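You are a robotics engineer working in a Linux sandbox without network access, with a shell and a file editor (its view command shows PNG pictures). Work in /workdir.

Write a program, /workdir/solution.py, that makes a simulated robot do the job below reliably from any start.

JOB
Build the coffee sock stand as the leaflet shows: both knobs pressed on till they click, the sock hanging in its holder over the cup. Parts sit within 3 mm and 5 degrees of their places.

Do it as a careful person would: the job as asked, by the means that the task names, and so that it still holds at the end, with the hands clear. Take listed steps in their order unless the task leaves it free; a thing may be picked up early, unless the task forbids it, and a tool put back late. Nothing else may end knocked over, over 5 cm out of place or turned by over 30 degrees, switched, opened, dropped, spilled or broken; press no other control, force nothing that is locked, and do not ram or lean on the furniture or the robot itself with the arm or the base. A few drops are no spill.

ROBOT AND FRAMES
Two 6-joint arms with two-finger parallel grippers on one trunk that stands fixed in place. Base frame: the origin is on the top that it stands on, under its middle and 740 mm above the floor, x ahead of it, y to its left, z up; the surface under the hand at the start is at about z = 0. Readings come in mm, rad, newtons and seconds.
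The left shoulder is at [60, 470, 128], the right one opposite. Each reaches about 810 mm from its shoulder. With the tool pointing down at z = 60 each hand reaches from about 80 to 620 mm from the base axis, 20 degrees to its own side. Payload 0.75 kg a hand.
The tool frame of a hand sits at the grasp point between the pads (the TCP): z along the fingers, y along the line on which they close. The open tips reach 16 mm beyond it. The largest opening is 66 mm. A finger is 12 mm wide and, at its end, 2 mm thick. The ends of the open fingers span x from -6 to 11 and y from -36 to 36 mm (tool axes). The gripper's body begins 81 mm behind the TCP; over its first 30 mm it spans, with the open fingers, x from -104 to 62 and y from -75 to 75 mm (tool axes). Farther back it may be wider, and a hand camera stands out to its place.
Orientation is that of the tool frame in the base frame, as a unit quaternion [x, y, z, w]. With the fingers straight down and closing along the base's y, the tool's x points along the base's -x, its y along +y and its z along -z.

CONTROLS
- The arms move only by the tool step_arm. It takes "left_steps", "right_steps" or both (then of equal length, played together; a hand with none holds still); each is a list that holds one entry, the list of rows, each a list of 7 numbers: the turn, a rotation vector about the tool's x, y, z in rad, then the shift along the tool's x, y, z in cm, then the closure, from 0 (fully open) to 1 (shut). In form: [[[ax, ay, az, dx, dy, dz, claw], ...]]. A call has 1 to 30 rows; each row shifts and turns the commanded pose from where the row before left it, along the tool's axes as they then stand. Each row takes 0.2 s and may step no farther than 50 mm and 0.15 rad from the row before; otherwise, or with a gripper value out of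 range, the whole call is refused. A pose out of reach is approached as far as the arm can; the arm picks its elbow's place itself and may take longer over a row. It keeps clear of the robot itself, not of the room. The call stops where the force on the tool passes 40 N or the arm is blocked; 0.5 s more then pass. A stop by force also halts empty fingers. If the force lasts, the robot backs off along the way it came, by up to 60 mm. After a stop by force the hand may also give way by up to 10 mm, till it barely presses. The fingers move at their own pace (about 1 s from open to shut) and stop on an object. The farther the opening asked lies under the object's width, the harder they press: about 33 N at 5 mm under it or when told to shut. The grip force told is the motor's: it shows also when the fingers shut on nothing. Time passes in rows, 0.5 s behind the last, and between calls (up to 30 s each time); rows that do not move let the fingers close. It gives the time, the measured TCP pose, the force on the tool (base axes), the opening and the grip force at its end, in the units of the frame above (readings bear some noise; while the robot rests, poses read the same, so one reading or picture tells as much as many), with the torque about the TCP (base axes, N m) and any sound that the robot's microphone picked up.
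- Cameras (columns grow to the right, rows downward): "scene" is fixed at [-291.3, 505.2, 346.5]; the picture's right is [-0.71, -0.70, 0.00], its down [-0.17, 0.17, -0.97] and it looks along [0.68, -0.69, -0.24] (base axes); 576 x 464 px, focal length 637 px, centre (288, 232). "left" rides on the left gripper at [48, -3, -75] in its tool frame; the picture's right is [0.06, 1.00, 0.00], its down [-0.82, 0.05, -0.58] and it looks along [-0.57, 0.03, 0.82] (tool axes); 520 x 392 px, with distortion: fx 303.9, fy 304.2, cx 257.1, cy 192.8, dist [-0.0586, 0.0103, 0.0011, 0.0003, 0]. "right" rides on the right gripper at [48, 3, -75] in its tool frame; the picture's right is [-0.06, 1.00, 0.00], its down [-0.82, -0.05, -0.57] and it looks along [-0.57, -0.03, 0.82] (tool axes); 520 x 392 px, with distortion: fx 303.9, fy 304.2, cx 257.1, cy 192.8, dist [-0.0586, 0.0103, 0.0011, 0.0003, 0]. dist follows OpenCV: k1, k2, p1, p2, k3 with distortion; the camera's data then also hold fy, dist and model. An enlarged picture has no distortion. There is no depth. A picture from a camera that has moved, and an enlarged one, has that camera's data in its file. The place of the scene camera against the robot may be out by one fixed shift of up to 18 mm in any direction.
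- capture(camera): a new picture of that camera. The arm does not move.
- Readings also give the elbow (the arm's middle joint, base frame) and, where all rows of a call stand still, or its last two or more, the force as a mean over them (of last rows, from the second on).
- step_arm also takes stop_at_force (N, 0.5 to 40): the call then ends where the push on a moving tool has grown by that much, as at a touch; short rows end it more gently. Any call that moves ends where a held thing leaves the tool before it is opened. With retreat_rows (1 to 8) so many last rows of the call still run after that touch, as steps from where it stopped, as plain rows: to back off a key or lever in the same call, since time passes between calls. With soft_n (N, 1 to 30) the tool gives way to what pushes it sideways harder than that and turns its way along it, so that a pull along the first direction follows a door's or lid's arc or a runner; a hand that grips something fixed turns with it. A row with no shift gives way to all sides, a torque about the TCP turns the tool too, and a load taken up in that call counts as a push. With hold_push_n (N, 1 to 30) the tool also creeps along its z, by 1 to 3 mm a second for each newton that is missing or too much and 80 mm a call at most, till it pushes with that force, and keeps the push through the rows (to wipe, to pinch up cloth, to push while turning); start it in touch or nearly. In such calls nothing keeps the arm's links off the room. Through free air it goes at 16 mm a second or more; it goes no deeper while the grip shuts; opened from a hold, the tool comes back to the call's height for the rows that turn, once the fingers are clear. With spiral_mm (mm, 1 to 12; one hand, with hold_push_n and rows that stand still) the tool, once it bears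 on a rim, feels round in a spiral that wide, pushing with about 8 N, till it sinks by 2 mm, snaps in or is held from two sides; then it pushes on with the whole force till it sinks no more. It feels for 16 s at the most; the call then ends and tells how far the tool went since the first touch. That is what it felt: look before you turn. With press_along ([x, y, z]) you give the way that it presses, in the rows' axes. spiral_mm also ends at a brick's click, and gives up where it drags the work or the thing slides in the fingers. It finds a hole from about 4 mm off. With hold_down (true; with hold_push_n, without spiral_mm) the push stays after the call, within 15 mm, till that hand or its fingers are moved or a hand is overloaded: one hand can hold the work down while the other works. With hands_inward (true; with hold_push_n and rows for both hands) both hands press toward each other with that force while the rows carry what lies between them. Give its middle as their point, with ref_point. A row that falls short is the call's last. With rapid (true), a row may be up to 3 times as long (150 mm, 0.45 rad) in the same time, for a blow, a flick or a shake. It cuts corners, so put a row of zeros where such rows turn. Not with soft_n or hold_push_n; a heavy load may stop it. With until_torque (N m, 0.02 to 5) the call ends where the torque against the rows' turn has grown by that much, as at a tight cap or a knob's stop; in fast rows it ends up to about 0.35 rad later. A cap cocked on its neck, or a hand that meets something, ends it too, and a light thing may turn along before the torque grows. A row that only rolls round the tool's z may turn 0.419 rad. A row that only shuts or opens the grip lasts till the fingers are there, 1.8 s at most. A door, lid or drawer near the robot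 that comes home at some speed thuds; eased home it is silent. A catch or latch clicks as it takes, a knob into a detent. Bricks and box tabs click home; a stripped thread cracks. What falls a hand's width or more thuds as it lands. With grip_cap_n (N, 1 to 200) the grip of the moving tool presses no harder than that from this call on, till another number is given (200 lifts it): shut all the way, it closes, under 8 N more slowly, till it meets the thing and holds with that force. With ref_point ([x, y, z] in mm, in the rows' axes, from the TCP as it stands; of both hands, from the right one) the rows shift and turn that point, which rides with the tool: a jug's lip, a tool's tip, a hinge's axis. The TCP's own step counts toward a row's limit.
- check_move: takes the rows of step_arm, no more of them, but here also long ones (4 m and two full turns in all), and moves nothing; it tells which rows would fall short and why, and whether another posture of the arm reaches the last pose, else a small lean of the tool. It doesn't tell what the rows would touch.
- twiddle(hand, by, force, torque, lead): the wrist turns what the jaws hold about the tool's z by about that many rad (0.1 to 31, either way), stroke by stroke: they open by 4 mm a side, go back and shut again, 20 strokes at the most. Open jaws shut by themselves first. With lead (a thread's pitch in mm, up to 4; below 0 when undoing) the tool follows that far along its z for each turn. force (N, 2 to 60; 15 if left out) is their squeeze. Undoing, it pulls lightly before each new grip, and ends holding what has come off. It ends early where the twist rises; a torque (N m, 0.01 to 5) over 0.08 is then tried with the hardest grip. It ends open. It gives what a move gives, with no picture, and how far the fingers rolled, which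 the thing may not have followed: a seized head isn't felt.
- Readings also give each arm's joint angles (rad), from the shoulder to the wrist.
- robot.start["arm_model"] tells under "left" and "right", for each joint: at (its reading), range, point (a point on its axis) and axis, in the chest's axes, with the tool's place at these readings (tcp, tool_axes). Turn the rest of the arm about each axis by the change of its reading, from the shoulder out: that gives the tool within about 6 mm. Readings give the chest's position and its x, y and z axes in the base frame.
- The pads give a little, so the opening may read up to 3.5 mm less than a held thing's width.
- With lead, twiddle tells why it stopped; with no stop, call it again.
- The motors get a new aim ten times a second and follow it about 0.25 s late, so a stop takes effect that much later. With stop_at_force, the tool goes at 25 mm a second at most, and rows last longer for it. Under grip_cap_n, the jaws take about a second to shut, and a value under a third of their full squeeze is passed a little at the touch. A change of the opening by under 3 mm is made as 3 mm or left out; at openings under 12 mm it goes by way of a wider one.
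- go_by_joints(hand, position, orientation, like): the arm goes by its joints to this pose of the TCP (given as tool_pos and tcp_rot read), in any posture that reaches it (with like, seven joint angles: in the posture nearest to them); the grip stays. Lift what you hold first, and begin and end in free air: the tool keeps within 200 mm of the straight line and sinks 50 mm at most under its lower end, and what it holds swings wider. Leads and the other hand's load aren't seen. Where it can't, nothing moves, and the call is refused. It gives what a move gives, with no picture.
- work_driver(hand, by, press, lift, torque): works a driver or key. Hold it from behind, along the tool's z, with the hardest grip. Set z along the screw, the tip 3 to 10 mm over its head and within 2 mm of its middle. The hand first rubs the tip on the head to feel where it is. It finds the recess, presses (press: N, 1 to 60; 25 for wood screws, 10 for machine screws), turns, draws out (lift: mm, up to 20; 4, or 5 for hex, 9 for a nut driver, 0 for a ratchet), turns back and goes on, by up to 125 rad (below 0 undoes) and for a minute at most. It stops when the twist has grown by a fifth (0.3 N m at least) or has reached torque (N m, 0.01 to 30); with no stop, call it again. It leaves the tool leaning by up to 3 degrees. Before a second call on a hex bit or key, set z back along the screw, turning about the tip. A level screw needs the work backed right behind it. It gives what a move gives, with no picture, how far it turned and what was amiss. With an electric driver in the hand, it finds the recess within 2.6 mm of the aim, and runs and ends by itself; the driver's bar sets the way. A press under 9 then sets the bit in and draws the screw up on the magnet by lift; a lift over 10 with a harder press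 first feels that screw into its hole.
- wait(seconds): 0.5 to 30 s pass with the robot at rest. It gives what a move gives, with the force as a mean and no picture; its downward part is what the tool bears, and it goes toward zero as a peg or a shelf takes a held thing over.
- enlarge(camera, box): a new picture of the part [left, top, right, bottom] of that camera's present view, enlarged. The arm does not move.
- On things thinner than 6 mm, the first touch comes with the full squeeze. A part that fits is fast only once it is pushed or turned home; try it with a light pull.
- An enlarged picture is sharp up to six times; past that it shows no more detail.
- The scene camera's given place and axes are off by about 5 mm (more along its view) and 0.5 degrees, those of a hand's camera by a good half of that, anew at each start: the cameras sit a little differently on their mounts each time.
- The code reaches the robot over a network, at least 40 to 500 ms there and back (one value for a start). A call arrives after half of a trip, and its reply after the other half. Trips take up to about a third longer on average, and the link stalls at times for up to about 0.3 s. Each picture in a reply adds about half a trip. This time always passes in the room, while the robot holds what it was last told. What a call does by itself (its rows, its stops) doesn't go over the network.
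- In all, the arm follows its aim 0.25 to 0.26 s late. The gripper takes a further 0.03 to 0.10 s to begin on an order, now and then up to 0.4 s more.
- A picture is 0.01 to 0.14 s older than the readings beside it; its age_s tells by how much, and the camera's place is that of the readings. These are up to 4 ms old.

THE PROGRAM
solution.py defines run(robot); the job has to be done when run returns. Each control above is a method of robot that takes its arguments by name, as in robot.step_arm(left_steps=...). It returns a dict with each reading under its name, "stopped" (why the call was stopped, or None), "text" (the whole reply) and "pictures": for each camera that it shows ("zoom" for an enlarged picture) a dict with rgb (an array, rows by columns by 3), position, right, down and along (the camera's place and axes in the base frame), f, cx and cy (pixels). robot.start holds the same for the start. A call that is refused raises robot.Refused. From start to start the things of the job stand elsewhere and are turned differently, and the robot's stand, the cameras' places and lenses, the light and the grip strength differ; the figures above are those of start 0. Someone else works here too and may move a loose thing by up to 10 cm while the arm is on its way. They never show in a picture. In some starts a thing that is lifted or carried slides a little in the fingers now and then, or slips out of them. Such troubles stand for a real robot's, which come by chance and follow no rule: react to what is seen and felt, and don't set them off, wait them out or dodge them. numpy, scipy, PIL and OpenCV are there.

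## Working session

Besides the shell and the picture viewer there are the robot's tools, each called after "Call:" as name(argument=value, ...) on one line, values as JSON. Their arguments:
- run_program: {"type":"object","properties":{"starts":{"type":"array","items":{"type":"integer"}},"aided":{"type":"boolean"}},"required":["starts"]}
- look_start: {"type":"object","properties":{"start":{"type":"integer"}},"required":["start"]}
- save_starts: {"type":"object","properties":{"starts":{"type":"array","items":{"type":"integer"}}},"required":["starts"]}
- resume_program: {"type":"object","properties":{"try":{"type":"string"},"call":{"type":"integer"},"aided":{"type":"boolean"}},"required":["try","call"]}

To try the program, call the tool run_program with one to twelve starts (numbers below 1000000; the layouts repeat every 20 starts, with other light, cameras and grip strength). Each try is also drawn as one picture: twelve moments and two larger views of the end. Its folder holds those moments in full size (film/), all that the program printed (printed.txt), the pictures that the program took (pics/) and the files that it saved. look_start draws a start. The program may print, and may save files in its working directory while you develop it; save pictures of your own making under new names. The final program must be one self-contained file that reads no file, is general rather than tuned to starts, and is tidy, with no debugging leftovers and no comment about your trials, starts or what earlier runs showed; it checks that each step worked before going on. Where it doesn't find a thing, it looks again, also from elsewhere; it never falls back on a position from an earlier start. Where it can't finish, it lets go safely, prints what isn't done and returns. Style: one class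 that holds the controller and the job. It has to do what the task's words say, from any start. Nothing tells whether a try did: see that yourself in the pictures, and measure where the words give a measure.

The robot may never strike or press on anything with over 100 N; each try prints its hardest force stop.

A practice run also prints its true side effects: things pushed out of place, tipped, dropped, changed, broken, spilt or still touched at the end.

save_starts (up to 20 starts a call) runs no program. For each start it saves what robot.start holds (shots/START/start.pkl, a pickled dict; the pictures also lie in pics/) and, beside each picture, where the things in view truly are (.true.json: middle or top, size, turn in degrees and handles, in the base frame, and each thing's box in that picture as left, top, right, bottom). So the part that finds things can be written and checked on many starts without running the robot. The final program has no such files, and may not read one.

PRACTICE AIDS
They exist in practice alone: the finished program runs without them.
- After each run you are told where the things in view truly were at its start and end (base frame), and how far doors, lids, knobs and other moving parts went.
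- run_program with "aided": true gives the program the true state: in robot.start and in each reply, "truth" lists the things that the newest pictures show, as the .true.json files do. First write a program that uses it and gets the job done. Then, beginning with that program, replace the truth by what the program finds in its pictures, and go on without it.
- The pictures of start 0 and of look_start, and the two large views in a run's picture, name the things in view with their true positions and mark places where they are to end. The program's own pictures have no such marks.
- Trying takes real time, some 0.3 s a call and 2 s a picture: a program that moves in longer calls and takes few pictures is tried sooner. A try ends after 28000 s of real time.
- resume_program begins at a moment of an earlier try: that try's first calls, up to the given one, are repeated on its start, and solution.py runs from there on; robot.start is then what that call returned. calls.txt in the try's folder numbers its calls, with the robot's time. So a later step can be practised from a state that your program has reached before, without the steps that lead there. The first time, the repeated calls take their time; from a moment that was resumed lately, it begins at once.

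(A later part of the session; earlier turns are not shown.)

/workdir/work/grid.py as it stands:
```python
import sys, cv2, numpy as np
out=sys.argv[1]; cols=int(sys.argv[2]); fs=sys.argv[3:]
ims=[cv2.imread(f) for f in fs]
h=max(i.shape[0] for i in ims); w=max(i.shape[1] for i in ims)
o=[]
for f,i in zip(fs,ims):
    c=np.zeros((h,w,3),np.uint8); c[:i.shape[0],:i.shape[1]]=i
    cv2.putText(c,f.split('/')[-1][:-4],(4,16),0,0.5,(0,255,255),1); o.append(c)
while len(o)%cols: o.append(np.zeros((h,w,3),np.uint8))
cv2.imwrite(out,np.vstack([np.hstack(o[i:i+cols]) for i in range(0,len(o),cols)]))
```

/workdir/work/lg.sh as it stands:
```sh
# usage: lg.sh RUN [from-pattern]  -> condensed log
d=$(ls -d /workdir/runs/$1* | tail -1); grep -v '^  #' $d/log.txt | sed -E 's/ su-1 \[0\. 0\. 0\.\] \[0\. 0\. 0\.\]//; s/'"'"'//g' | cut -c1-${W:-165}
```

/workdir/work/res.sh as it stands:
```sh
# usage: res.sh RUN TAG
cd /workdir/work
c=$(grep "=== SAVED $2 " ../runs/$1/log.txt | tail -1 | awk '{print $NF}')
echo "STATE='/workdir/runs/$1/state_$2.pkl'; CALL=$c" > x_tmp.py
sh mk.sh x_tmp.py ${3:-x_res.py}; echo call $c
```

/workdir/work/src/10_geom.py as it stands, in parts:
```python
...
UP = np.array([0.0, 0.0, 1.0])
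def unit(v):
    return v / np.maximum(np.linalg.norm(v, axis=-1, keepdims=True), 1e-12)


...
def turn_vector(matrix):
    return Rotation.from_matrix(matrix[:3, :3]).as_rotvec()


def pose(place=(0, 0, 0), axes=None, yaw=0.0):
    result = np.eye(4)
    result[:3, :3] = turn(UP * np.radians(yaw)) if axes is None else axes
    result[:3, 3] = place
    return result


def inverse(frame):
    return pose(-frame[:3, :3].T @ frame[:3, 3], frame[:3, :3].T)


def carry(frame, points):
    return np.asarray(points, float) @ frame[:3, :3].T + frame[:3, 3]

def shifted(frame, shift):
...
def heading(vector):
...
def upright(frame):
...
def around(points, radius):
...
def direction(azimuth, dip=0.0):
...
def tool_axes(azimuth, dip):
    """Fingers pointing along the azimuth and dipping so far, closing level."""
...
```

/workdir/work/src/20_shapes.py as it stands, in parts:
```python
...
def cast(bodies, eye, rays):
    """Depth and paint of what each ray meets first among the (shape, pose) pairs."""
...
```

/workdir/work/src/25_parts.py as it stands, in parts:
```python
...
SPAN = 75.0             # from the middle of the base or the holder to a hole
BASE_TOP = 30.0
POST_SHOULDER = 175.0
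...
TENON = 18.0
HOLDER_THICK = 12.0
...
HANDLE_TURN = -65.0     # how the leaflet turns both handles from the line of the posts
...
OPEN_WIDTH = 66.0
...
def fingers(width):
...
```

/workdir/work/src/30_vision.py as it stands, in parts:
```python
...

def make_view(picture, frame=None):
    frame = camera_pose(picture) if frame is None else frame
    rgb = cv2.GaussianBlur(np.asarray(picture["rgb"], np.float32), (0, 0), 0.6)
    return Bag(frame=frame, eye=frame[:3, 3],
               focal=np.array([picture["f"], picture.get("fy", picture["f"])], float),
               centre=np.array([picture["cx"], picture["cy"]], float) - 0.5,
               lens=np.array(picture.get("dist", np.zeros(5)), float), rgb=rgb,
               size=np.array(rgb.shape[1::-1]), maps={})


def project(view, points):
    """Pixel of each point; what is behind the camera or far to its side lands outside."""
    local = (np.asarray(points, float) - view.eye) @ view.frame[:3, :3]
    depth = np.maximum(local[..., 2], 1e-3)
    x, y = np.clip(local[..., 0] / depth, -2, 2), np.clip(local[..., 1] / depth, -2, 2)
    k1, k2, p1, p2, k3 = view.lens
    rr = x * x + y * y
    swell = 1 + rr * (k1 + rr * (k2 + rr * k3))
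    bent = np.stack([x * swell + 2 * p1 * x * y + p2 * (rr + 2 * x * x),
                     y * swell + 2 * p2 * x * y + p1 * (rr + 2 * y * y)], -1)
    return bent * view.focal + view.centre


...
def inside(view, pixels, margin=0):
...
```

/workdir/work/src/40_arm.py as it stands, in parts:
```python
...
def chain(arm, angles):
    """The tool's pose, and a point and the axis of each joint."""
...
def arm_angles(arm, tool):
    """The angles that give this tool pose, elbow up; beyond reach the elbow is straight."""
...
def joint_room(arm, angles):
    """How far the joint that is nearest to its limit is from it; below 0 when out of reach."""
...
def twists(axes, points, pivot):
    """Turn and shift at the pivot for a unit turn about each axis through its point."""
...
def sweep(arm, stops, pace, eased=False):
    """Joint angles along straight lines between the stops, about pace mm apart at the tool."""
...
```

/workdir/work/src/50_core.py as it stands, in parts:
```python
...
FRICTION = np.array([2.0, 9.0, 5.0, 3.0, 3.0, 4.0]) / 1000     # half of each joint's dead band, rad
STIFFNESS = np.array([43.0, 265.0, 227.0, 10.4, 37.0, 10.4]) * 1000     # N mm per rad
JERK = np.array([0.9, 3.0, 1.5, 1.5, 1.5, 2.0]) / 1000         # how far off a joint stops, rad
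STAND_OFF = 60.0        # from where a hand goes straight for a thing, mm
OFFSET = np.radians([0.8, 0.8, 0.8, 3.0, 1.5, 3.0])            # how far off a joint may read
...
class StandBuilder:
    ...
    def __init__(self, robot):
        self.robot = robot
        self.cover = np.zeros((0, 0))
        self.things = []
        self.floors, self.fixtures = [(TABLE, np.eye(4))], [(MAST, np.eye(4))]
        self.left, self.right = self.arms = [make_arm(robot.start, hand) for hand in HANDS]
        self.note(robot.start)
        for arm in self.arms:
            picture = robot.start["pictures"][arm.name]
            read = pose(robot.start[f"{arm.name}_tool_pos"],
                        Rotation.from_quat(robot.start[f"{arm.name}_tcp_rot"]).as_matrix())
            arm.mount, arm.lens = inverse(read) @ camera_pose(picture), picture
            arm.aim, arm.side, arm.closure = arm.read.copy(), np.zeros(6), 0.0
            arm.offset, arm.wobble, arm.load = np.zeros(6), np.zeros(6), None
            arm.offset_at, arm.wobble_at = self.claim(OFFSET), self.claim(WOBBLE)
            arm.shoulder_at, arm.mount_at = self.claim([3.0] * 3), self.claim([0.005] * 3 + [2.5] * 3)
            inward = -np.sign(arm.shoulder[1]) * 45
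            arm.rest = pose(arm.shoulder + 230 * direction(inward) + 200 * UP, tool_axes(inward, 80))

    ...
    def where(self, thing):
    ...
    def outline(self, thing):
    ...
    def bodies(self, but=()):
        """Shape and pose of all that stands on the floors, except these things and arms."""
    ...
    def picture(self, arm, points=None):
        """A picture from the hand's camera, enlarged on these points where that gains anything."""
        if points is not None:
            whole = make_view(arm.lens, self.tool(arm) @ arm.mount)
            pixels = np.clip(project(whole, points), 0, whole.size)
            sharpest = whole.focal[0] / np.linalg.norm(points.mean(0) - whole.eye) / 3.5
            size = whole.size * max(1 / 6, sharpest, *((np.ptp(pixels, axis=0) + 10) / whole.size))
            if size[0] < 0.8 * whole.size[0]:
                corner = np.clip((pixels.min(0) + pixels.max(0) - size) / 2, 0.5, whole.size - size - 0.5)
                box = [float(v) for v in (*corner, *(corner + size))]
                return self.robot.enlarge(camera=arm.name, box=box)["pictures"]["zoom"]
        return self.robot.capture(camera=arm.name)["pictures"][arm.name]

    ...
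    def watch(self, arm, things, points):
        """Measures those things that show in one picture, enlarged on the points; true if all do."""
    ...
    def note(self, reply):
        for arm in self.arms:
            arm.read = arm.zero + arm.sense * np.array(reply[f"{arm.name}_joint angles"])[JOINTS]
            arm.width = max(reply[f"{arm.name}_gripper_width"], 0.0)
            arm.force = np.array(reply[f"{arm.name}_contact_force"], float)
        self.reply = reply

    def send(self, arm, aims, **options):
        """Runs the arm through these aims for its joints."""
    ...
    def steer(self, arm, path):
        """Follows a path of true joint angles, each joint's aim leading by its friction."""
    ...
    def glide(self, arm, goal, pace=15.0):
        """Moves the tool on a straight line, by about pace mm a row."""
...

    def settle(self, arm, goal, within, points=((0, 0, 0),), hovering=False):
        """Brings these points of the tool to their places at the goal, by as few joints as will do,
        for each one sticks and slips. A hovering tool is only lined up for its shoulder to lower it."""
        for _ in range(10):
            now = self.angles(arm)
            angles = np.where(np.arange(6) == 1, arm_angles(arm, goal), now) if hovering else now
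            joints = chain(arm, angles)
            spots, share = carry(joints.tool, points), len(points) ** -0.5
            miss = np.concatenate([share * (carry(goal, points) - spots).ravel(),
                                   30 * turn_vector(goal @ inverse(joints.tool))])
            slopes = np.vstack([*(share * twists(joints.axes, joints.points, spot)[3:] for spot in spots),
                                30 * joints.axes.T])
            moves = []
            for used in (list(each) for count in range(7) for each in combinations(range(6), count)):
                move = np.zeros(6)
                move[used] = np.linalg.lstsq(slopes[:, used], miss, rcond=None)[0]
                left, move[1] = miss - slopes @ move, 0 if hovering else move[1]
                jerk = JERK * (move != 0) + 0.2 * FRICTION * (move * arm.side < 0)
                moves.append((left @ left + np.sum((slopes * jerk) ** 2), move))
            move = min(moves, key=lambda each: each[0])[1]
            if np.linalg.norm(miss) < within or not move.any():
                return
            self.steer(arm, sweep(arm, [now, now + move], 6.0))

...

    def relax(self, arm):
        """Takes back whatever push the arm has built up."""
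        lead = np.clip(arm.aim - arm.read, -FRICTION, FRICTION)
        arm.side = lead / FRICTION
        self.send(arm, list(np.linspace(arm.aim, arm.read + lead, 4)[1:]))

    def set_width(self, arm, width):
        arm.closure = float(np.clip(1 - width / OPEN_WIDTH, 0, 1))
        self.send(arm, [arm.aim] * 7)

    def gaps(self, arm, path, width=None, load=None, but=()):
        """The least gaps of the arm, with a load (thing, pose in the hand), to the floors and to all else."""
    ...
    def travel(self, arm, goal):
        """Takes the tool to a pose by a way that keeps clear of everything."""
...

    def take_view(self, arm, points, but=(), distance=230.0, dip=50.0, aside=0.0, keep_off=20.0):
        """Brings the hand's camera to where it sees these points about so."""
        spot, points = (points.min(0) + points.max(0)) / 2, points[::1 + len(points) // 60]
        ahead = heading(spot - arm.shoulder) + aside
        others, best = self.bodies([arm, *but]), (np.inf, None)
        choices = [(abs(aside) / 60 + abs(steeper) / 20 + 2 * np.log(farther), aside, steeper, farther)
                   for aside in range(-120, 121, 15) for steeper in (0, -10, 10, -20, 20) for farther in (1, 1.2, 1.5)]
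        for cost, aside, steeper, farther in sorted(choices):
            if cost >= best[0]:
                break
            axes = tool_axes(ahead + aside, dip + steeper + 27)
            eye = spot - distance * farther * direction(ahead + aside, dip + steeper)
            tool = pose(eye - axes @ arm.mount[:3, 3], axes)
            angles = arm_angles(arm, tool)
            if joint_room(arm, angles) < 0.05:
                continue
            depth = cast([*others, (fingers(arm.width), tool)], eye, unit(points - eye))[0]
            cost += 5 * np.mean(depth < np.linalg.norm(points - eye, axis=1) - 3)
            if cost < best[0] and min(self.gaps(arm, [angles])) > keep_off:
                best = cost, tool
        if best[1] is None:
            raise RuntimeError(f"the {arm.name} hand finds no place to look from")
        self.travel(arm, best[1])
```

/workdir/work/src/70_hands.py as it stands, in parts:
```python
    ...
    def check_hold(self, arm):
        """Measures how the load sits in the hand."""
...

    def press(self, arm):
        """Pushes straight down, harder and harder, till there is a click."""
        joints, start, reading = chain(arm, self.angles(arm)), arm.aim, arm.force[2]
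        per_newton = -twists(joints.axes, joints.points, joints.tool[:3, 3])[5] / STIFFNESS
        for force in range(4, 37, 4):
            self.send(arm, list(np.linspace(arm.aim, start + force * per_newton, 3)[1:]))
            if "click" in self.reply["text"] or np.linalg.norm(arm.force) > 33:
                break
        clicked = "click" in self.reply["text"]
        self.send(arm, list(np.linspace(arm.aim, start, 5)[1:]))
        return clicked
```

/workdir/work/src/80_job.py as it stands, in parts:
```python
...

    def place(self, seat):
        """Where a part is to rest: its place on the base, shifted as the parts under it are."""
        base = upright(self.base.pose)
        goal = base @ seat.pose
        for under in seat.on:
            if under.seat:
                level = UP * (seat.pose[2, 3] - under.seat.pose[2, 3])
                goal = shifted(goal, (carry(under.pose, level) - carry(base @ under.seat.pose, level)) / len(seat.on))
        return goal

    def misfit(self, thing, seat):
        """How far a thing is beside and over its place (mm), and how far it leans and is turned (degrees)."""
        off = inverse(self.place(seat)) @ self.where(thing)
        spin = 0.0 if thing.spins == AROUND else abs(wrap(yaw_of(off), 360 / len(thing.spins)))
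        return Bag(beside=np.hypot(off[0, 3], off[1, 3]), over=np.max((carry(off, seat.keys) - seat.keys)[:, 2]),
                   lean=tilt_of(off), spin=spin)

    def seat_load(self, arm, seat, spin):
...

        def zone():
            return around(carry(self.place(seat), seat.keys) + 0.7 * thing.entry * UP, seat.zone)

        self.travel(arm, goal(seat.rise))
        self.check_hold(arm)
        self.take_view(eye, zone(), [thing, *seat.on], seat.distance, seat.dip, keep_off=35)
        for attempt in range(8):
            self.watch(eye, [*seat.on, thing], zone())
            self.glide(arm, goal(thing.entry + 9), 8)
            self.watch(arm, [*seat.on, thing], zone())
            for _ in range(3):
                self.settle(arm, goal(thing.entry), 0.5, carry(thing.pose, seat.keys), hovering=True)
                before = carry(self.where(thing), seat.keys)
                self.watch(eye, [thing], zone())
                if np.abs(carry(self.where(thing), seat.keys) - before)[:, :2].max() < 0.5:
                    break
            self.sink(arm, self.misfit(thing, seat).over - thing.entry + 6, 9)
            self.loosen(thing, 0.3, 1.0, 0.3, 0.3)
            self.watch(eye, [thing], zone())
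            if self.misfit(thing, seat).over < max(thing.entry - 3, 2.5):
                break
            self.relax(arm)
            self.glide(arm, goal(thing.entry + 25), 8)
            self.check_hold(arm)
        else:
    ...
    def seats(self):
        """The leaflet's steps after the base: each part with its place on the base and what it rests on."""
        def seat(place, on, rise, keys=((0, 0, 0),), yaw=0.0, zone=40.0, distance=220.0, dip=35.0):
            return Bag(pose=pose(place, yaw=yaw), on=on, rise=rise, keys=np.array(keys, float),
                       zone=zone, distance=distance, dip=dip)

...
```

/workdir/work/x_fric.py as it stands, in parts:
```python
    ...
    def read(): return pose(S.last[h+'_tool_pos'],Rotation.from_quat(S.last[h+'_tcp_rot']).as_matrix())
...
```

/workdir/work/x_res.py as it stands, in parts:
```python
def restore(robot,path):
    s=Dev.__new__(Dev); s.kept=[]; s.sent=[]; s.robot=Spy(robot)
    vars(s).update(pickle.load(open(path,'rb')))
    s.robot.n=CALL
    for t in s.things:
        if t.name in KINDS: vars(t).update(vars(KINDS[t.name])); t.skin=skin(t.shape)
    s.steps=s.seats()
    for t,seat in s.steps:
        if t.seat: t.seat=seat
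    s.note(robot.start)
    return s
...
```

```bash
cd /workdir/work; sh lg.sh 019 | head -120
```

```text
=== SAVED 2 call 166
#168 L cup ok s0.95 n331 sl12 su1 [ 0.3 -0.   0.1] [ 0.2  0.5 -1.5] -> (266.9 150.0 9.8) y105.2 t0.1 T(262 168 39 105 0)
PLAN cup left cost 4.3 az 95 dip 55 [-1.2 -0.8  1.3  0.2  1.7 -2.9] az -59 dip 55 [-1.3 -1.1  1.5  0.3  0.5 -0.4] 1.4s
#172 L cup ok s0.90 n244 sl9 su3 [ 0.1  0.1 -1.5] [-0.8  1.6  0.6] -> (266.4 150.6 9.9) y104.8 t0.1 T(262 168 39 105 0)
#174 L cup ok s0.84 n190 sl5 su0 [0.2 0.  0. ] [ 0.3  0.4 -0.4] -> (266.5 150.7 9.9) y104.8 t0.1 T(262 168 39 105 0)
#183 L cup ok s0.82 n153 sl10 su1 [ 0.3 -0.1  0. ] [-1.2 -0.9  0.1] -> (265.5 149.5 45.5) y104.0 t0.5 T(262 166 74 102 1)
#186 L cup ok s0.53 n107 sl3 su0 [ 0.1  0.1 -0. ] [-0.1  0.3  0.1] -> (226.4 -35.4 69.2) y-49.0 t0.4 T(237 -49 99 -51 0)
#188 R base ok s0.73 n277 sl8 su13 [1.1 0.1 1.7] [-2.   2.5 -0.5] -> (227.2 -38.1 -0.7) y15.9 t0.1 T(226 -41 18 16 0)
#188 R cup ok s0.86 n123 sl6 su15 [-0.7  0.8 -1.5] [-2.6  9.  -3.5] -> (226.4 -32.7 69.3) y-50.5 t0.3 T(237 -49 99 -51 1)
#190 L base ok s0.91 n50 sl6 su1 [0.4 0.1 0.4] [-0.6 -0.3  0.4] -> (227.0 -38.8 -0.5) y16.1 t0.1 T(226 -41 18 16 0)
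#190 L cup ok s0.58 n125 sl2 su0 [-0.   0.1 -0. ] [ 0.1 -0.4 -0.2] -> (229.7 -41.8 46.1) y-49.0 t0.8 T(241 -58 75 -49 1)
#201 R cup ok s0.87 n262 sl5 su5 [-0.7 -0.  -0.3] [ 0.8  1.1 -0.7] -> (228.8 -39.5 42.8) y-49.3 t0.3 T(239 -56 71 -49 0)
#212 R cup ok s0.88 n268 sl5 su2 [-0.3 -0.1 -0. ] [ 0.5  1.1 -0.6] -> (228.4 -39.6 42.5) y-48.7 t0.4 T(239 -55 71 -49 0)
#214 R cup ok s0.89 n272 sl4 su1 [-0.3 -0.1 -0. ] [-0.4  0.5 -0.5] -> (227.2 -40.1 42.5) y-48.4 t0.6 T(238 -56 71 -49 0)
MISFIT cup {beside: 1.1, over: 12.8, lean: 0.6, spin: 0.4} [ 0.4 -1.  12.8]
#218 R cup ok s0.80 n262 sl5 su1 [-0.2 -0.  -0.3] [-0.4  0.1 -0. ] -> (226.0 -39.2 30.8) y-48.3 t0.9 T(237 -55 59 -48 1)
MISFIT cup {beside: 0.9, over: 1.0, lean: 0.9, spin: 0.5} [-0.8 -0.2  1. ]
MISFIT cup {beside: 0.9, over: 1.0, lean: 0.9, spin: 0.5} [-0.8 -0.2  1. ]
#219 R cup ok s0.82 n267 sl3 su0 [-0.1 -0.  -0.1] [-0.1  0.3 -0.2] -> (226.0 -39.2 30.7) y-48.3 t0.9 T(238 -55 59 -48 1)
#223 R base ok s0.48 n130 sl3 su9 [-0.1  0.1  0.2] [ 0.4  0.7 -0.5] -> (226.9 -39.0 -0.3) y16.2 t0.0 T(226 -41 18 16 0)
#223 R cup ok s0.81 n289 sl7 su1 [-0.1  0.2 -0.1] [-0.9 -0.   0.7] -> (226.2 -38.9 30.2) y-49.0 t0.2 T(237 -55 59 -49 0)
MISFIT cup {beside: 1.1, over: 0.7, lean: 0.2, spin: 0.2} [-1.1  0.1  0.7]
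=== SAVED 3 call 225
#227 R holder ok s0.87 n416 sl13 su1 [-0.2 -0.3 -0.2] [1.1 1.  0.6] -> (244.2 -287.9 20.1) y-90.3 t0.1 T(244 -289 26 -90 0)
PLAN holder right cost 0.3 az -72 dip 75 [ 1.  -1.5  2.2 -0.2  1.   2.4] az 34 dip 75 [ 1.2 -1.2  1.3 -0.1  1.3  0.6] 0.2s
#230 R holder ok s0.77 n311 sl8 su2 [-0.4  0.1 -0.5] [0.9 0.2 0.1] -> (244.8 -287.6 20.0) y-90.6 t0.1 T(244 -289 26 -90 0)
#232 R holder ok s0.72 n268 sl4 su1 [-0.2  0.2  0.1] [-0.2  0.4 -0.2] -> (244.7 -287.4 20.0) y-90.5 t0.1 T(244 -289 26 -90 0)
#239 R holder ok s0.64 n194 sl9 su0 [-0.2 -0.5 -0.7] [ 0.3 -1.2 -0. ] -> (244.9 -288.5 48.8) y-90.8 t0.6 T(244 -290 55 -90 0)
#242 R holder ok s0.88 n210 sl3 su2 [0.1 0.6 0.3] [ 0.2 -0.  -0. ] -> (222.6 -40.4 256.5) y16.2 t0.5 T(222 -42 262 17 0)
#244 L post ok s0.76 n107 sl10 su1 [ 1.  -0.2  0.1] [ 2.   0.7 -2.3] -> (298.3 -20.1 29.7) y-149.3 t0.1 T(299 -20 121 -149 0)
#244 L post ok s0.83 n144 sl7 su1 [ 0.4  0.1 -0. ] [-1.  -1.9 -0.3] -> (155.1 -60.5 30.2) y-134.1 t0.2 T(155 -62 121 -135 0)
#244 L holder ok s0.64 n96 sl6 su5 [ 0.6 -1.3 -0. ] [1.1 2.8 1.3] -> (224.2 -40.0 257.2) y16.2 t0.2 T(222 -42 263 17 0)
#246 R holder ok s0.90 n228 sl2 su2 [0.  0.4 0.3] [ 0.2 -0.1  0.1] -> (227.5 -39.6 240.3) y16.2 t0.2 T(225 -42 246 17 0)
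#249 L holder ok s0.94 n133 sl5 su11 [-0.8  0.3  1.4] [-1.2 -2.9 -0.1] -> (226.3 -40.8 224.0) y16.8 t0.7 T(226 -42 229 16 1)
#259 L holder ok s0.91 n133 sl5 su3 [-0.2 -0.1  0.9] [-0.3 -0.9  0.2] -> (227.2 -39.0 224.2) y16.5 t0.7 T(227 -39 230 16 1)
#262 L holder ok s0.93 n134 sl4 su1 [-0.1 -0.2  0.7] [ 0.1 -0.6 -0.2] -> (227.4 -39.1 224.2) y16.4 t0.7 T(227 -39 230 16 1)
MISFIT holder {beside: 1.0, over: 20.3, lean: 0.7, spin: 0.1} [ 0.4  1.1 18.9  0.5  0.8 20.3]
#264 L holder ok s0.92 n133 sl4 su1 [ 0.1 -0.3  0.4] [0.2 0.  0.8] -> (227.5 -38.4 223.2) y16.4 t0.9 T(227 -39 229 16 1)
MISFIT holder {beside: 1.7, over: 19.6, lean: 0.9, spin: 0.1} [ 0.5  1.7 17.5  0.6  1.5 19.6]
MISFIT holder {beside: 1.7, over: 19.6, lean: 0.9, spin: 0.1} [ 0.5  1.7 17.5  0.6  1.5 19.6]
MISFIT holder {beside: 2.0, over: 1.3, lean: 0.3, spin: 0.3} [1.1 1.4 1.3 0.9 2.  0.7]
#268 L holder ok s0.80 n179 sl4 su6 [ 0.5  0.8 -0.1] [-0.3 -0.2  0.6] -> (228.0 -37.2 206.0) y16.1 t0.5 T(228 -38 211 15 1)
#272 L post ok s0.94 n101 sl4 su1 [-0.4  0.1  0. ] [-0.5 -0.4  0.6] -> (298.3 -19.6 29.5) y-149.5 t0.2 T(299 -20 121 -149 0)
#272 L post ok s0.87 n140 sl3 su0 [ 0.2  0.  -0. ] [-0.2 -0.2 -0.4] -> (155.1 -60.3 29.8) y-134.1 t0.1 T(155 -62 121 -135 0)
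#272 L holder ok s0.51 n217 sl6 su0 [-0.1 -0.   0.2] [ 0.4 -0.   0.8] -> (227.3 -40.2 205.1) y16.5 t0.1 T(227 -41 211 16 0)
MISFIT holder {beside: 0.6, over: 0.6, lean: 0.1, spin: 0.2} [ 0.3 -0.2  0.6  0.4 -0.8  0.5]
=== SAVED 4 call 274
#276 L knob ok s0.91 n78 sl13 su0 [ 0.1 -0.2  0. ] [ 0.4 -0.2 -1.6] -> (224.9 255.1 10.1) y-90.0 t0.0 T(225 255 24 -90 0)
PLAN knob left cost 4.4 az -180 dip 60 [-0.7 -1.2  1.9 -0.3  1.3  2.6] az -59 dip 60 [-1.1 -1.1  1.1  0.1  1.1 -0.1] 0.5s
#279 L knob ok s0.90 n94 sl9 su0 [-0.   0.1  0. ] [-1.2  0.2 -0.1] -> (224.5 255.3 10.1) y-90.0 t0.0 T(225 255 24 -90 0)
#281 L knob ok s0.91 n94 sl5 su0 [0.1 0.2 0. ] [-0.5  0.1  0.2] -> (224.3 255.3 10.2) y-90.0 t0.0 T(225 255 24 -90 0)
#288 L knob ok s0.75 n57 sl6 su0 [-0.3  0.2  0. ] [-0.7 -0.2 -0.4] -> (224.1 255.5 37.4) y-90.4 t0.4 T(226 255 51 -90 0)
#291 L knob ok s0.69 n45 sl4 su5 [-0.2  2.8  0. ] [ 1.  -2.  -2.3] -> (297.4 -17.4 259.1) y31.9 t0.6 T(296 -16 274 32 3)
#293 R post ok s0.82 n69 sl9 su2 [-1.2  0.7  0. ] [-0.4 -1.1 -1.2] -> (298.2 -19.6 29.4) y-149.7 t0.3 T(299 -20 121 -149 0)
#293 R knob ok s0.98 n56 sl6 su12 [-1.  -2.3 -0. ] [0.2 6.2 2.1] -> (296.1 -16.1 260.8) y31.7 t1.8 T(296 -16 274 32 3)
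#295 L knob ok s0.70 n56 sl3 su26 [ 3.3  0.6 -0. ] [ 2.  -3.  -4.2] -> (299.4 -20.7 240.6) y30.5 t0.3 T(299 -20 254 31 2)
#306 R knob ok s0.96 n73 sl5 su2 [-0.6 -1.  -0. ] [ 0.5  1.8 -0.4] -> (299.2 -20.3 218.7) y30.9 t0.7 T(299 -21 233 32 1)
MISFIT knob {beside: 0.7, over: 2.6, lean: 0.7, spin: 0.0} [ 0.  -0.7  2.6]
#307 R knob ok s0.91 n69 sl5 su1 [-0.6 -0.7  0. ] [ 0.7  1.  -0.4] -> (299.3 -20.2 218.7) y31.0 t0.5 T(299 -21 233 32 1)
MISFIT knob {beside: 0.6, over: 2.6, lean: 0.5, spin: 0.0} [ 0.1 -0.6  2.6]
Traceback (most recent call last):
  File "solution.py", line 1389, in run
    s.save(i); s.install(t,seat)
               ~~~~~~~~~^^^^^^^^
  File "solution.py", line 1278, in install
    self.seat_load(plan.arm, seat, yaw_of(inverse(self.place(seat)) @ plan.goal))
    ~~~~~~~~~~~~~~^^^^^^^^^^^^^^^^^^^^^^^^^^^^^^^^^^^^^^^^^^^^^^^^^^^^^^^^^^^^^^^
  File "solution.py", line 1254, in seat_load
    self.press(arm)
    ~~~~~~~~~~^^^^^
  File "solution.py", line 1193, in press
    self.send(arm, list(np.linspace(arm.aim, start + force * per_newton, 3)[1:]))
    ~~~~~~~~~^^^^^^^^^^^^^^^^^^^^^^^^^^^^^^^^^^^^^^^^^^^^^^^^^^^^^^^^^^^^^^^^^^^^
  File "solution.py", line 1345, in send
    try: super().send(arm,aims,**o)
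         ~~~~~~~~~~~~^^^^^^^^^^^^^^
  File "solution.py", line 957, in send
    raise RuntimeError(f"the {arm.name} arm was stopped: {self.reply[stopped]}")
RuntimeError: the left arm was stopped: stopped in row 2 (left hand): the force on the tool passed its limit at 40 N (the readings are from after the stop); the comm

left offset [ 0.6 -0.2  0.2 -2.2  0.4 -0.6] wob [-0.  -0.1 -0.  -0.   0.2  0. ] sh [ 62.9 472.5 128.6] mount [ 46.3  -4.1 -78.6]
right offset [-1.1 -0.1 -0.2  3.4  0.3 -2.5] wob [-0.  -0.   0.   0.   0.1  0.3] sh [  60.4 -472.2  127.9] mount [ 48.2   4.8 -73.1]
    base (226.9 -39.4 -0.4) y16.2 t0.1
    post (298.4 -19.5 29.1) y-150.0 t0.2
    post (155.1 -60.2 29.7) y-134.1 t0.1
    knob (294.7 -13.4 214.1) y31.0 t2.7
    knob (283.0 255.0 10.2) y-90.0 t0.0
    cup (225.8 -39.2 30.1) y-49.0 t0.1
    holder (227.4 -40.2 205.2) y16.5 t0.1
    sock (359.0 -244.5 110.0) y-90.0 t0.0
```

```bash
cd /workdir/runs/019_start8; grep '^  #' log.txt | cut -c1-120 | awk '{n=substr($1,2)+0} (n>=244 && n<=271) || n>=290'; python ../../work/grid.py ../../work/g.png 4 m244_l_holder.jpg m246_r_holder.jpg m262_l_holder.jpg m272_l_holder.jpg m291_l_knob.jpg m293_r_knob.jpg m295_l_knob.jpg m307_r_knob.jpg
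```

```text
  #245 t360 r 4 glide [250.3 -73.6 255.2] lag [-11  -4   6   7  -8  -5] F [2 6 4] w 14.0   
  #247 t362 r 4 settle [251.  -73.2 238.8] lag [-9 -4  1  7  2 -6] F [3 7 4] w 14.0   
  #248 t363 r 2 settle [250.6 -73.1 238.7] lag [-9 -4  1  8  2 -6] F [1 4 1] w 14.0   
  #250 t364 r 2 settle [249.9 -73.4 239. ] lag [-9 -4  1  8 -1 -3] F [2 5 3] w 14.0   
  #251 t365 r 2 settle [249.9 -73.4 238.9] lag [-9 -4  1  8 -4 -3] F [1 1 1] w 14.0   
  #252 t366 r 2 settle [250.3 -72.4 239.1] lag [-9 -4  1  8 -2 -3] F [1 4 2] w 14.0   
  #253 t367 r 2 settle [250.  -73.8 238.2] lag [-7 -4 -1  5 -1 -2] F [-1  0 -1] w 14.0   
  #254 t368 r 2 settle [251.1 -72.7 238.5] lag [-7 -4 -1  8 -3 -2] F [2 4 2] w 14.0   
  #255 t369 r 2 settle [251.  -72.7 238.5] lag [-7 -4 -1 10 -3 -2] F [0 3 2] w 14.0   
  #256 t370 r 2 settle [251.  -72.7 238.5] lag [-7 -4 -1 12 -3 -3] F [2 2 2] w 14.0   
  #257 t371 r 2 settle [250.5 -72.5 238.4] lag [-7 -4 -1 11 -3 -8] F [2 4 2] w 14.0   
  #258 t372 r 2 settle [250.5 -72.5 238.4] lag [-7 -4 -1 11 -3 -2] F [ 0 -2 -3] w 14.0   
  #260 t374 r 2 settle [250.3 -72.8 238.6] lag [-7 -4 -1 11 -3  2] F [-1 -3 -2] w 14.0   
  #261 t375 r 2 settle [250.3 -72.8 238.6] lag [-7 -4 -1 11 -3  1] F [ 0 -3 -2] w 14.0   
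  #263 t376 r 4 sink [250.3 -72.2 236.7] lag [-5 13 -1  5 -2  1] F [-1 -3  0] w 14.0   
  #265 t378 r 6 glide [250.5 -72.2 219.9] lag [ -3 -11   7   6  -5  -5] F [3 9 7] w 14.0   
  #266 t380 r 4 sink [250.8 -71.8 220. ] lag [-3 15  7  7 -3 -2] F [-1 -4  3] w 14.0   
  #267 t381 r 4 sink [250.9 -71.3 219.5] lag [-3 22  5  7  2 -3] F [0 2 8] w 14.0   
  #269 t383 r 3 relax [250.7 -71.8 220. ] lag [-3  9  5  7 -1 -7] F [ 3  6 10] w 14.0   
  #270 t385 r 7 set_width [250.7 -72.  219.6] lag [-3  9  4  7 -1 -2] F [2 2 4] w 34.0   
  #271 t387 r 8 glide [235.7 -77.2 270.9] lag [ -7 -20 -11   8   6  -5] F [ 0 -1 -6] w 34.0   
  #290 t427 l 37 travel [295.2 -13.7 281.2] lag [ 1 10 -2 -2 -9 -3] F [-4 10 -5] w 23.6   
  #292 t430 r 11 travel [ 251.  -109.9  272.1] lag [ -7  15   3  14   0 -11] F [1 0 4] w 34.0   
  #294 t432 l 4 glide [297.8 -17.6 262.1] lag [  5   8  15  -9 -10   4] F [ 1 -3  3] w 23.6   
  #296 t434 l 5 settle [300.  -17.2 245.6] lag [  2   5  23  -5 -14  -3] F [ 1 -2  5] w 23.6   
  #297 t435 l 2 settle [298.4 -17.5 244.3] lag [  2   5  20 -13  -8   9] F [ 1 -3  4] w 23.6   
  #298 t436 l 2 settle [297.5 -17.  240.9] lag [  2   5  11 -11  -5   7] F [ 1 -3  4] w 23.6   
  #299 t437 l 2 settle [296.9 -17.3 240.8] lag [  2   5  11  -7 -17   2] F [-3  8 -4] w 23.6   
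  #300 t438 l 2 settle [298.7 -17.3 241.2] lag [  2   5  11  -5 -21  -4] F [-4 10 -3] w 23.6   
  #301 t440 l 2 settle [298.7 -19.2 242. ] lag [  2   5  11 -11 -14  -2] F [0 2 0] w 23.6   
  #302 t440 l 2 settle [298.4 -19.8 242.1] lag [ 2  5 11 -8  0  1] F [ 1 -3  2] w 23.6   
  #303 t442 l 2 settle [298.8 -17.5 241.1] lag [ 2  5 11 -5 -3 -3] F [-1  0  1] w 23.6   
  #304 t443 l 2 settle [298.  -17.9 241. ] lag [  2   5  11 -10 -10   2] F [-3  4  0] w 23.6   
  #305 t444 l 2 settle [298.  -17.9 241. ] lag [  2   5  11 -10 -14   2] F [-2  3  0] w 23.6   
  #308 t445 l 2 press [297.2 -17.8 240.3] lag [  2  13  16 -10  -2   2] F [0 2 5] w 23.6   
  #309 t446 l 2 press [297.2 -17.8 240.2] lag [  2  22  23 -15   8   2] F [ 3 -5 14] w 23.6   
  #310 t447 l 2 press [295.6 -16.4 240. ] lag [  2  33  27 -14  11   2] F [ 3 -7 19] w 23.6   
  #311 t448 l 2 press [295.9 -15.3 238.9] lag [  0  41  32 -16  18  -2] F [ 2 -6 22] w 23.6 [('heard', 'snap')]  
  #312 t449 l 2 press [294.  -13.3 236.9] lag [  0  49  37 -15  15  -2] F [ 2 -4 25] w 23.4   
  #313 t450 l 2 press [294.1 -11.7 236.1] lag [ -2  57  44 -17  16  -4] F [ 2  0 30] w 23.2   
  #314 t452 l 2 press [293.9 -11.2 236.4] lag [0 0 0 0 0 0] F [0 1 4] w 23.2 [('stops so far', '1, the hardest at 40 N')
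```

View /workdir/work/g.png

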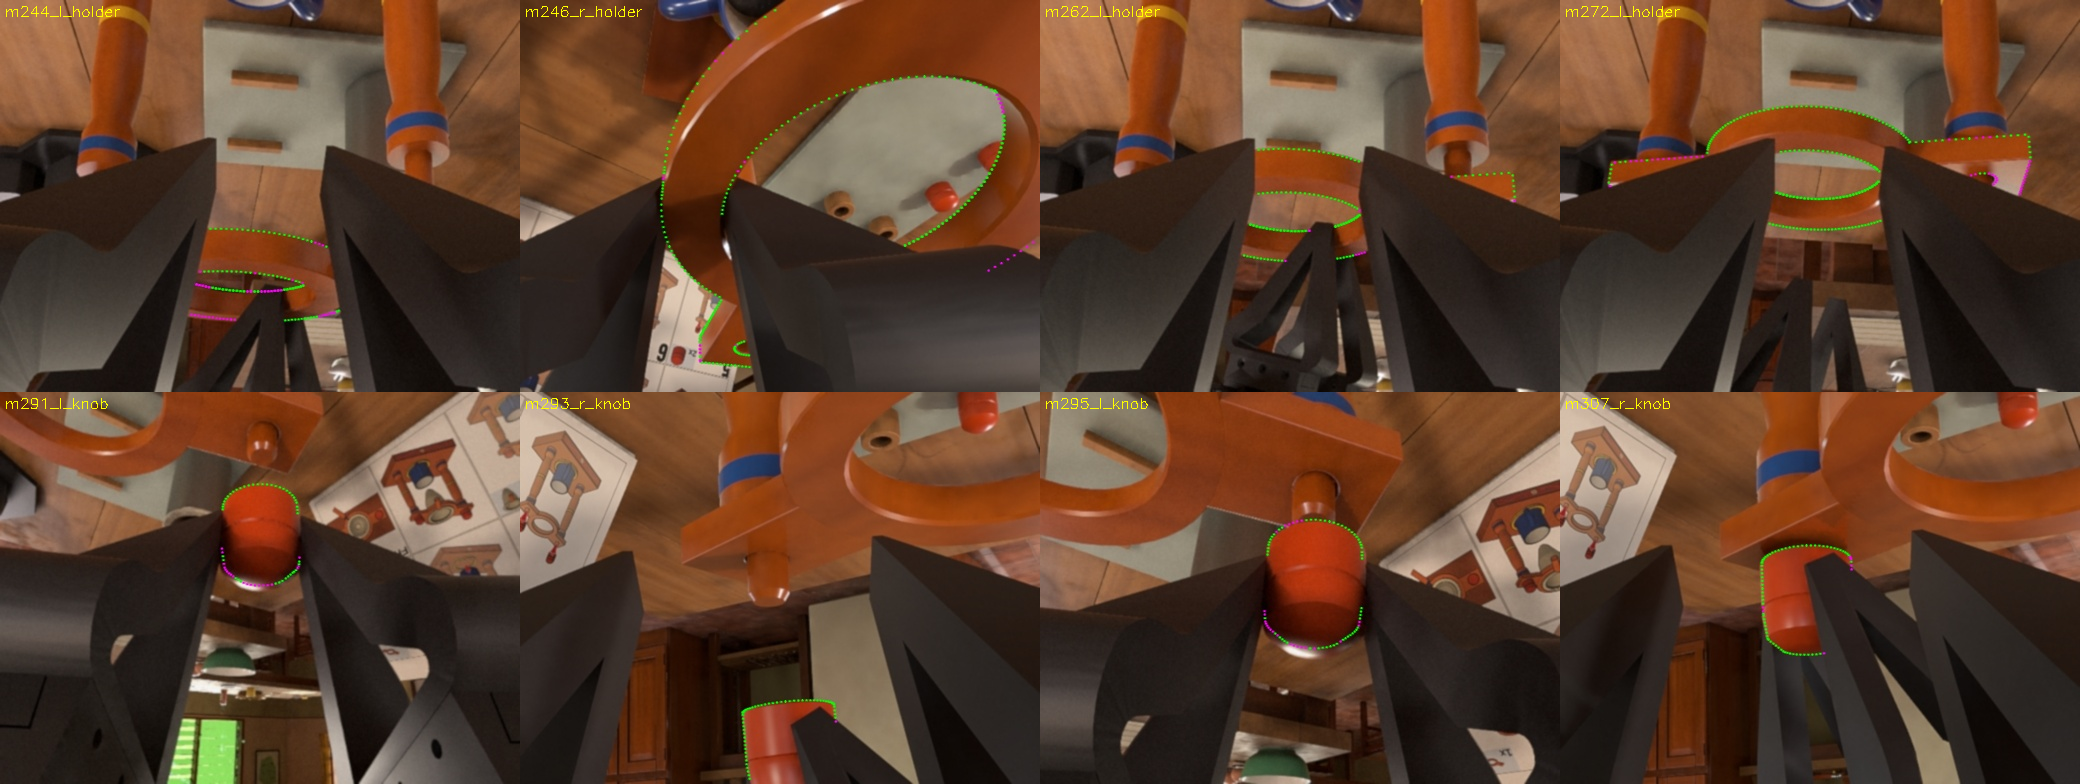

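```bash
cd /workdir/work; python - <<'E'
p='/workdir/work/src/50_core.py'; s=open(p).read()
a=s.index('    def settle('); b=s.index('    def relax(')
s=s[:a]+'''    def settle(self, arm, goal, within, points=((0, 0, 0),), hover=0.0):
        """Brings these points of the tool to their places at the goal, by as few joints as will do,
        for each one sticks and slips. With hover, the tool stays about so far above, lined up for
        its shoulder alone to lower it. True if that is met within so many mm."""
        for _ in range(10):
            now, lever = self.angles(arm), self.lever(arm)
            joints = chain(arm, now + SHOULDER * hover / lever)
            spots, share = carry(joints.tool, points), len(points) ** -0.5
            miss = np.concatenate([share * (carry(goal, points) - spots).ravel(),
                                   20 * turn_vector(goal @ inverse(joints.tool)), [0]])
            slopes = np.vstack([*(share * twists(joints.axes, joints.points, spot)[3:] for spot in spots),
                                20 * joints.axes.T, SHOULDER * lever * (0.15 if hover else 0)])
            moves = []
            for used in (list(each) for count in range(7) for each in combinations(range(6), count)):
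                move = np.zeros(6)
                move[used] = np.linalg.lstsq(slopes[:, used], miss, rcond=None)[0]
                left, move[1] = miss - slopes @ move, 0 if hover else move[1]
                if not move.any() and np.linalg.norm(left[:-4]) < within and left @ left < 4 * within ** 2:
                    return True
                jerk = JERK * (move != 0) + 0.2 * FRICTION * (move * arm.side < 0)
                moves.append((left @ left + np.sum((slopes * jerk) ** 2), move))
            move = min(moves, key=lambda each: each[0])[1]
            if not move.any():
                return True
            self.steer(arm, sweep(arm, [now, now + move], 6.0))
        return False

    def lever(self, arm):
        return np.linalg.norm((self.tool(arm)[:3, 3] - arm.shoulder)[:2])

    def sink(self, arm, depth, spare):
        """Lowers the tool by its shoulder alone, the aim running ahead by spare mm at most."""
        bottom, before = self.tool(arm)[2, 3] - depth, self.tool(arm)[2, 3]
        while depth > 1 and spare > 0:
            now, step = self.angles(arm), min(depth + 0.5, 6.0)
            self.steer(arm, [now + SHOULDER * share * step / self.lever(arm) for share in (0.33, 0.67, 1)])
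            if arm.aim[1] - arm.read[1] > 2 * FRICTION[1] or self.tool(arm)[2, 3] < before - 2:
                spare -= step - (depth - (self.tool(arm)[2, 3] - bottom))
            depth = self.tool(arm)[2, 3] - bottom

'''+s[b:]
s=s.replace('''STAND_OFF = 60.0''','''SHOULDER = np.eye(6)[1]
STAND_OFF = 60.0''')
a=s.index('    def take_view(')
s=s[:a]+'''    def take_view(self, arm, points, but=(), distance=230.0, dip=50.0, aside=0.0, keep_off=20.0):
        """Brings the hand's camera to where it sees these points about so, past its own fingers."""
        spot, points = (points.min(0) + points.max(0)) / 2, points[::1 + len(points) // 80]
        ahead = heading(spot - arm.shoulder) + aside
        others, best = self.bodies([arm, *but]), (np.inf, None, None)
        choices = [(abs(aside) / 60 + abs(steeper) / 20 + 2 * np.log(farther) + abs(raised - 10) / 60 + 0.2 * (width == 0),
                    aside, steeper, farther, raised, width)
                   for aside in range(-120, 121, 15) for steeper in (0, -10, 10, -20, 20) for farther in (1, 1.2, 1.5)
                   for raised in (3, 10, 17) for width in (OPEN_WIDTH, 0)]
        for cost, aside, steeper, farther, raised, width in sorted(choices):
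            if cost >= best[0]:
                break
            axes = tool_axes(ahead + aside, dip + steeper + 35 - raised)
            eye = spot - distance * farther * direction(ahead + aside, dip + steeper)
            tool = pose(eye - axes @ arm.mount[:3, 3], axes)
            angles, view = arm_angles(arm, tool), make_view(arm.lens, tool @ arm.mount)
            if joint_room(arm, angles) < 0.05:
                continue
            depth = cast([*others, (fingers(width), tool)], eye, unit(points - eye))[0]
            cost += 6 * np.mean((depth < np.linalg.norm(points - eye, axis=1) - 3) | ~inside(view, project(view, points), 10))
            if cost < best[0] and min(self.gaps(arm, [angles], width)) > keep_off:
                best = cost, tool, width
        if best[1] is None:
            raise RuntimeError(f"the {arm.name} hand finds no place to look from")
        self.set_width(arm, best[2])
        self.travel(arm, best[1])

'''
s=s.replace('''        arm.closure = float(np.clip(1 - width / OPEN_WIDTH, 0, 1))
        self.send(arm, [arm.aim] * 7)''','''        closure = float(np.clip(1 - width / OPEN_WIDTH, 0, 1))
        if closure != arm.closure:
            arm.closure = closure
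            self.send(arm, [arm.aim] * 7)''')
s=s.replace("make_view(arm.lens, self.tool(arm) @ arm.mount)","camera_view(arm.lens, self.tool(arm) @ arm.mount)").replace("make_view(arm.lens, tool @ arm.mount)","camera_view(arm.lens, tool @ arm.mount)")
open(p,'w').write(s)

p='/workdir/work/src/30_vision.py'; s=open(p).read()
a=s.index('def make_view('); b=s.index('def project(')
s=s[:a]+'''def camera_view(picture, frame):
    """The geometry of a picture taken from this pose."""
    return Bag(frame=frame, eye=frame[:3, 3], size=np.array(np.shape(picture["rgb"])[1::-1]),
               focal=np.array([picture["f"], picture.get("fy", picture["f"])], float),
               centre=np.array([picture["cx"], picture["cy"]], float) - 0.5,
               lens=np.array(picture.get("dist", np.zeros(5)), float))


def make_view(picture, frame):
    rgb = cv2.GaussianBlur(np.asarray(picture["rgb"], np.float32), (0, 0), 0.6)
    return Bag(**vars(camera_view(picture, frame)), rgb=rgb, maps={})


'''+s[b:]
open(p,'w').write(s)

p='/workdir/work/src/70_hands.py'; s=open(p).read()
a=s.index('    def press(')
s=s[:a]+'''    def press(self, arm):
        """Pushes straight down, harder and harder, till there is a click."""
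        joints, start = chain(arm, self.angles(arm)), arm.aim
        per_newton = -twists(joints.axes, joints.points, joints.tool[:3, 3])[5] / STIFFNESS
        self.heard = ""
        try:
            for force in range(4, 37, 3):
                self.send(arm, list(np.linspace(arm.aim, start + force * per_newton, 4)[1:]))
                if self.clicked():
                    break
                drift = (self.tool(arm) - joints.tool)[:3, 3] * [1, 1, 0]
                start = start + 0.7 * (arm_angles(arm, shifted(self.tool(arm), -drift)) - self.angles(arm))
        except RuntimeError:
            return self.clicked()
        self.relax(arm)
        return self.clicked()

    def clicked(self):
        return "snap" in self.heard or "click" in self.heard

'''
open(p,'w').write(s)
p='/workdir/work/src/50_core.py'; s=open(p).read()
s=s.replace('''        self.reply = reply
''','''        self.reply, self.heard = reply, self.heard + str(reply.get("heard", ""))
''').replace('''        self.things = []
''','''        self.things, self.heard = [], ""
''')
open(p,'w').write(s)

p='/workdir/work/src/80_job.py'; s=open(p).read()
a=s.index('        def zone():'); b=s.index('            self.sink(arm, self.misfit(thing, seat).over - thing.entry + 6')
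s=s[:a]+'''        def zone():
            points = np.vstack([carry(goal(height) @ thing.pose, thing.skin) for height in (0, thing.entry + 12)]
                               + [self.outline(under) for under in seat.on])
            keys = carry(self.place(seat), seat.keys)
            return points[np.linalg.norm(points[:, None] - keys, axis=2).min(1) < seat.zone]

        self.travel(arm, goal(seat.rise))
        self.check_hold(arm)
        self.take_view(eye, zone(), [thing, *seat.on], seat.distance, seat.dip, keep_off=35)
        zoom = around(zone(), 10)
        for attempt in range(8):
            self.watch(eye, [*seat.on, thing], zoom)
            self.glide(arm, goal(thing.entry + 12), 8)
            self.watch(arm, [*seat.on, thing], zoom)
            for _ in range(4):
                met = self.settle(arm, goal(thing.entry), seat.within, carry(thing.pose, seat.keys), hover=7)
                before = carry(self.where(thing), seat.keys)
                self.watch(eye, [thing], zoom)
                if met and np.abs(carry(self.where(thing), seat.keys) - before)[:, :2].max() < seat.within:
                    break
'''+s[b:].replace('zone()','zoom')
a=s.index('        def seat(place')
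s=s[:a]+'''        def seat(place, on, rise, zone, keys=((0, 0, 0),), yaw=0.0, within=0.5, distance=220.0, dip=35.0):
            return Bag(pose=pose(place, yaw=yaw), on=on, rise=rise, keys=np.array(keys, float),
                       zone=zone, within=within, distance=distance, dip=dip)

        top, ends = BASE_TOP + POST_SHOULDER, (SPAN, -SPAN)
        return [*((post, seat((x, 0, BASE_TOP), [self.base], 43, 70, [(0, 0, -TENON)]))
                  for post, x in zip(self.posts, ends)),
                (self.cup, seat((0, 0, BASE_TOP), [self.base], 31, 85, yaw=HANDLE_TURN, within=1.2)),
                (self.holder, seat((0, 0, top), self.posts, 50, 52, [(x, 0, 0) for x in ends], distance=250, dip=25)),
                *((knob, seat((x, 0, top + HOLDER_THICK), [post, self.holder], 38, 52, distance=190, dip=20))
                  for knob, post, x in zip(self.knobs, self.posts, ends)),
                (self.sock, seat((0, 0, top + HOLDER_THICK), [self.holder], 122, 105, yaw=HANDLE_TURN, distance=250))]
'''
a=s.index('    def place('); b=s.index('    def misfit(')
s=s[:a]+'''    def place(self, seat):
        """Where a part is to rest: its place on the base, shifted as the parts that guide it are."""
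        base = upright(self.base.pose)
        goal, guides = base @ seat.pose, [each for each in seat.on if each.name == seat.on[0].name and each.seat]
        for guide in guides:
            level = UP * (seat.pose[2, 3] - guide.seat.pose[2, 3])
            goal = shifted(goal, (carry(guide.pose, level) - carry(base @ guide.seat.pose, level)) / len(guides))
        return goal

'''+s[b:]
open(p,'w').write(s)
s=open('x_res.py').read().replace("s.robot.n=CALL","s.robot.n=CALL; s.heard=''"); open('x_res.py','w').write(s)
E
sh res.sh 019_start8 3
```

```text
call 225
```

Call:
resume_program(try="019_start8", call=225, aided=true)

```text
start 8: the program ran to its end; ended at 629 s after 197 calls; force stops 0; side effects: none; picture: runs/020_start8/film.png
truly, at the start (base frame, mm): sock stand base middle [278.0, -46.0, 18.0], turned 58.0 degrees; turned post middle [350.0, 245.0, 121.0], turned -90.0 degrees; turned post middle [350.0, 170.0, 121.0], turned -90.0 degrees; sock holder middle [244.0, -289.0, 26.0], turned -90.0 degrees; coffee sock middle [359.0, -278.0, 71.0], turned -90.0 degrees; little enamel cup middle [262.0, 168.0, 39.0], turned 105.0 degrees; post knob middle [225.0, 255.0, 24.0], turned -90.0 degrees; post knob middle [283.0, 255.0, 24.0], turned -90.0 degrees; post board middle [290.0, 190.0, 15.0], turned -90.0 degrees; sock board middle [299.0, -289.0, 55.0], turned -90.0 degrees; sock stand leaflet middle [630.0, -11.0, 133.0], turned -91.0 degrees
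truly, at the end (base frame, mm): sock stand base middle [226.0, -41.0, 18.0], turned 16.0 degrees; turned post middle [155.0, -62.0, 121.0], turned -134.0 degrees; turned post middle [299.0, -20.0, 121.0], turned -150.0 degrees; sock holder middle [226.0, -41.0, 211.0], turned 16.0 degrees; coffee sock middle [247.0, -68.0, 178.0], turned -50.0 degrees; little enamel cup middle [237.0, -55.0, 59.0], turned -49.0 degrees; post knob middle [299.0, -20.0, 231.0], turned 15.0 degrees; post knob middle [155.0, -62.0, 231.0], turned 104.0 degrees; sock board middle [299.0, -289.0, 55.0], turned -90.0 degrees; post board middle [290.0, 190.0, 15.0], turned -90.0 degrees
```

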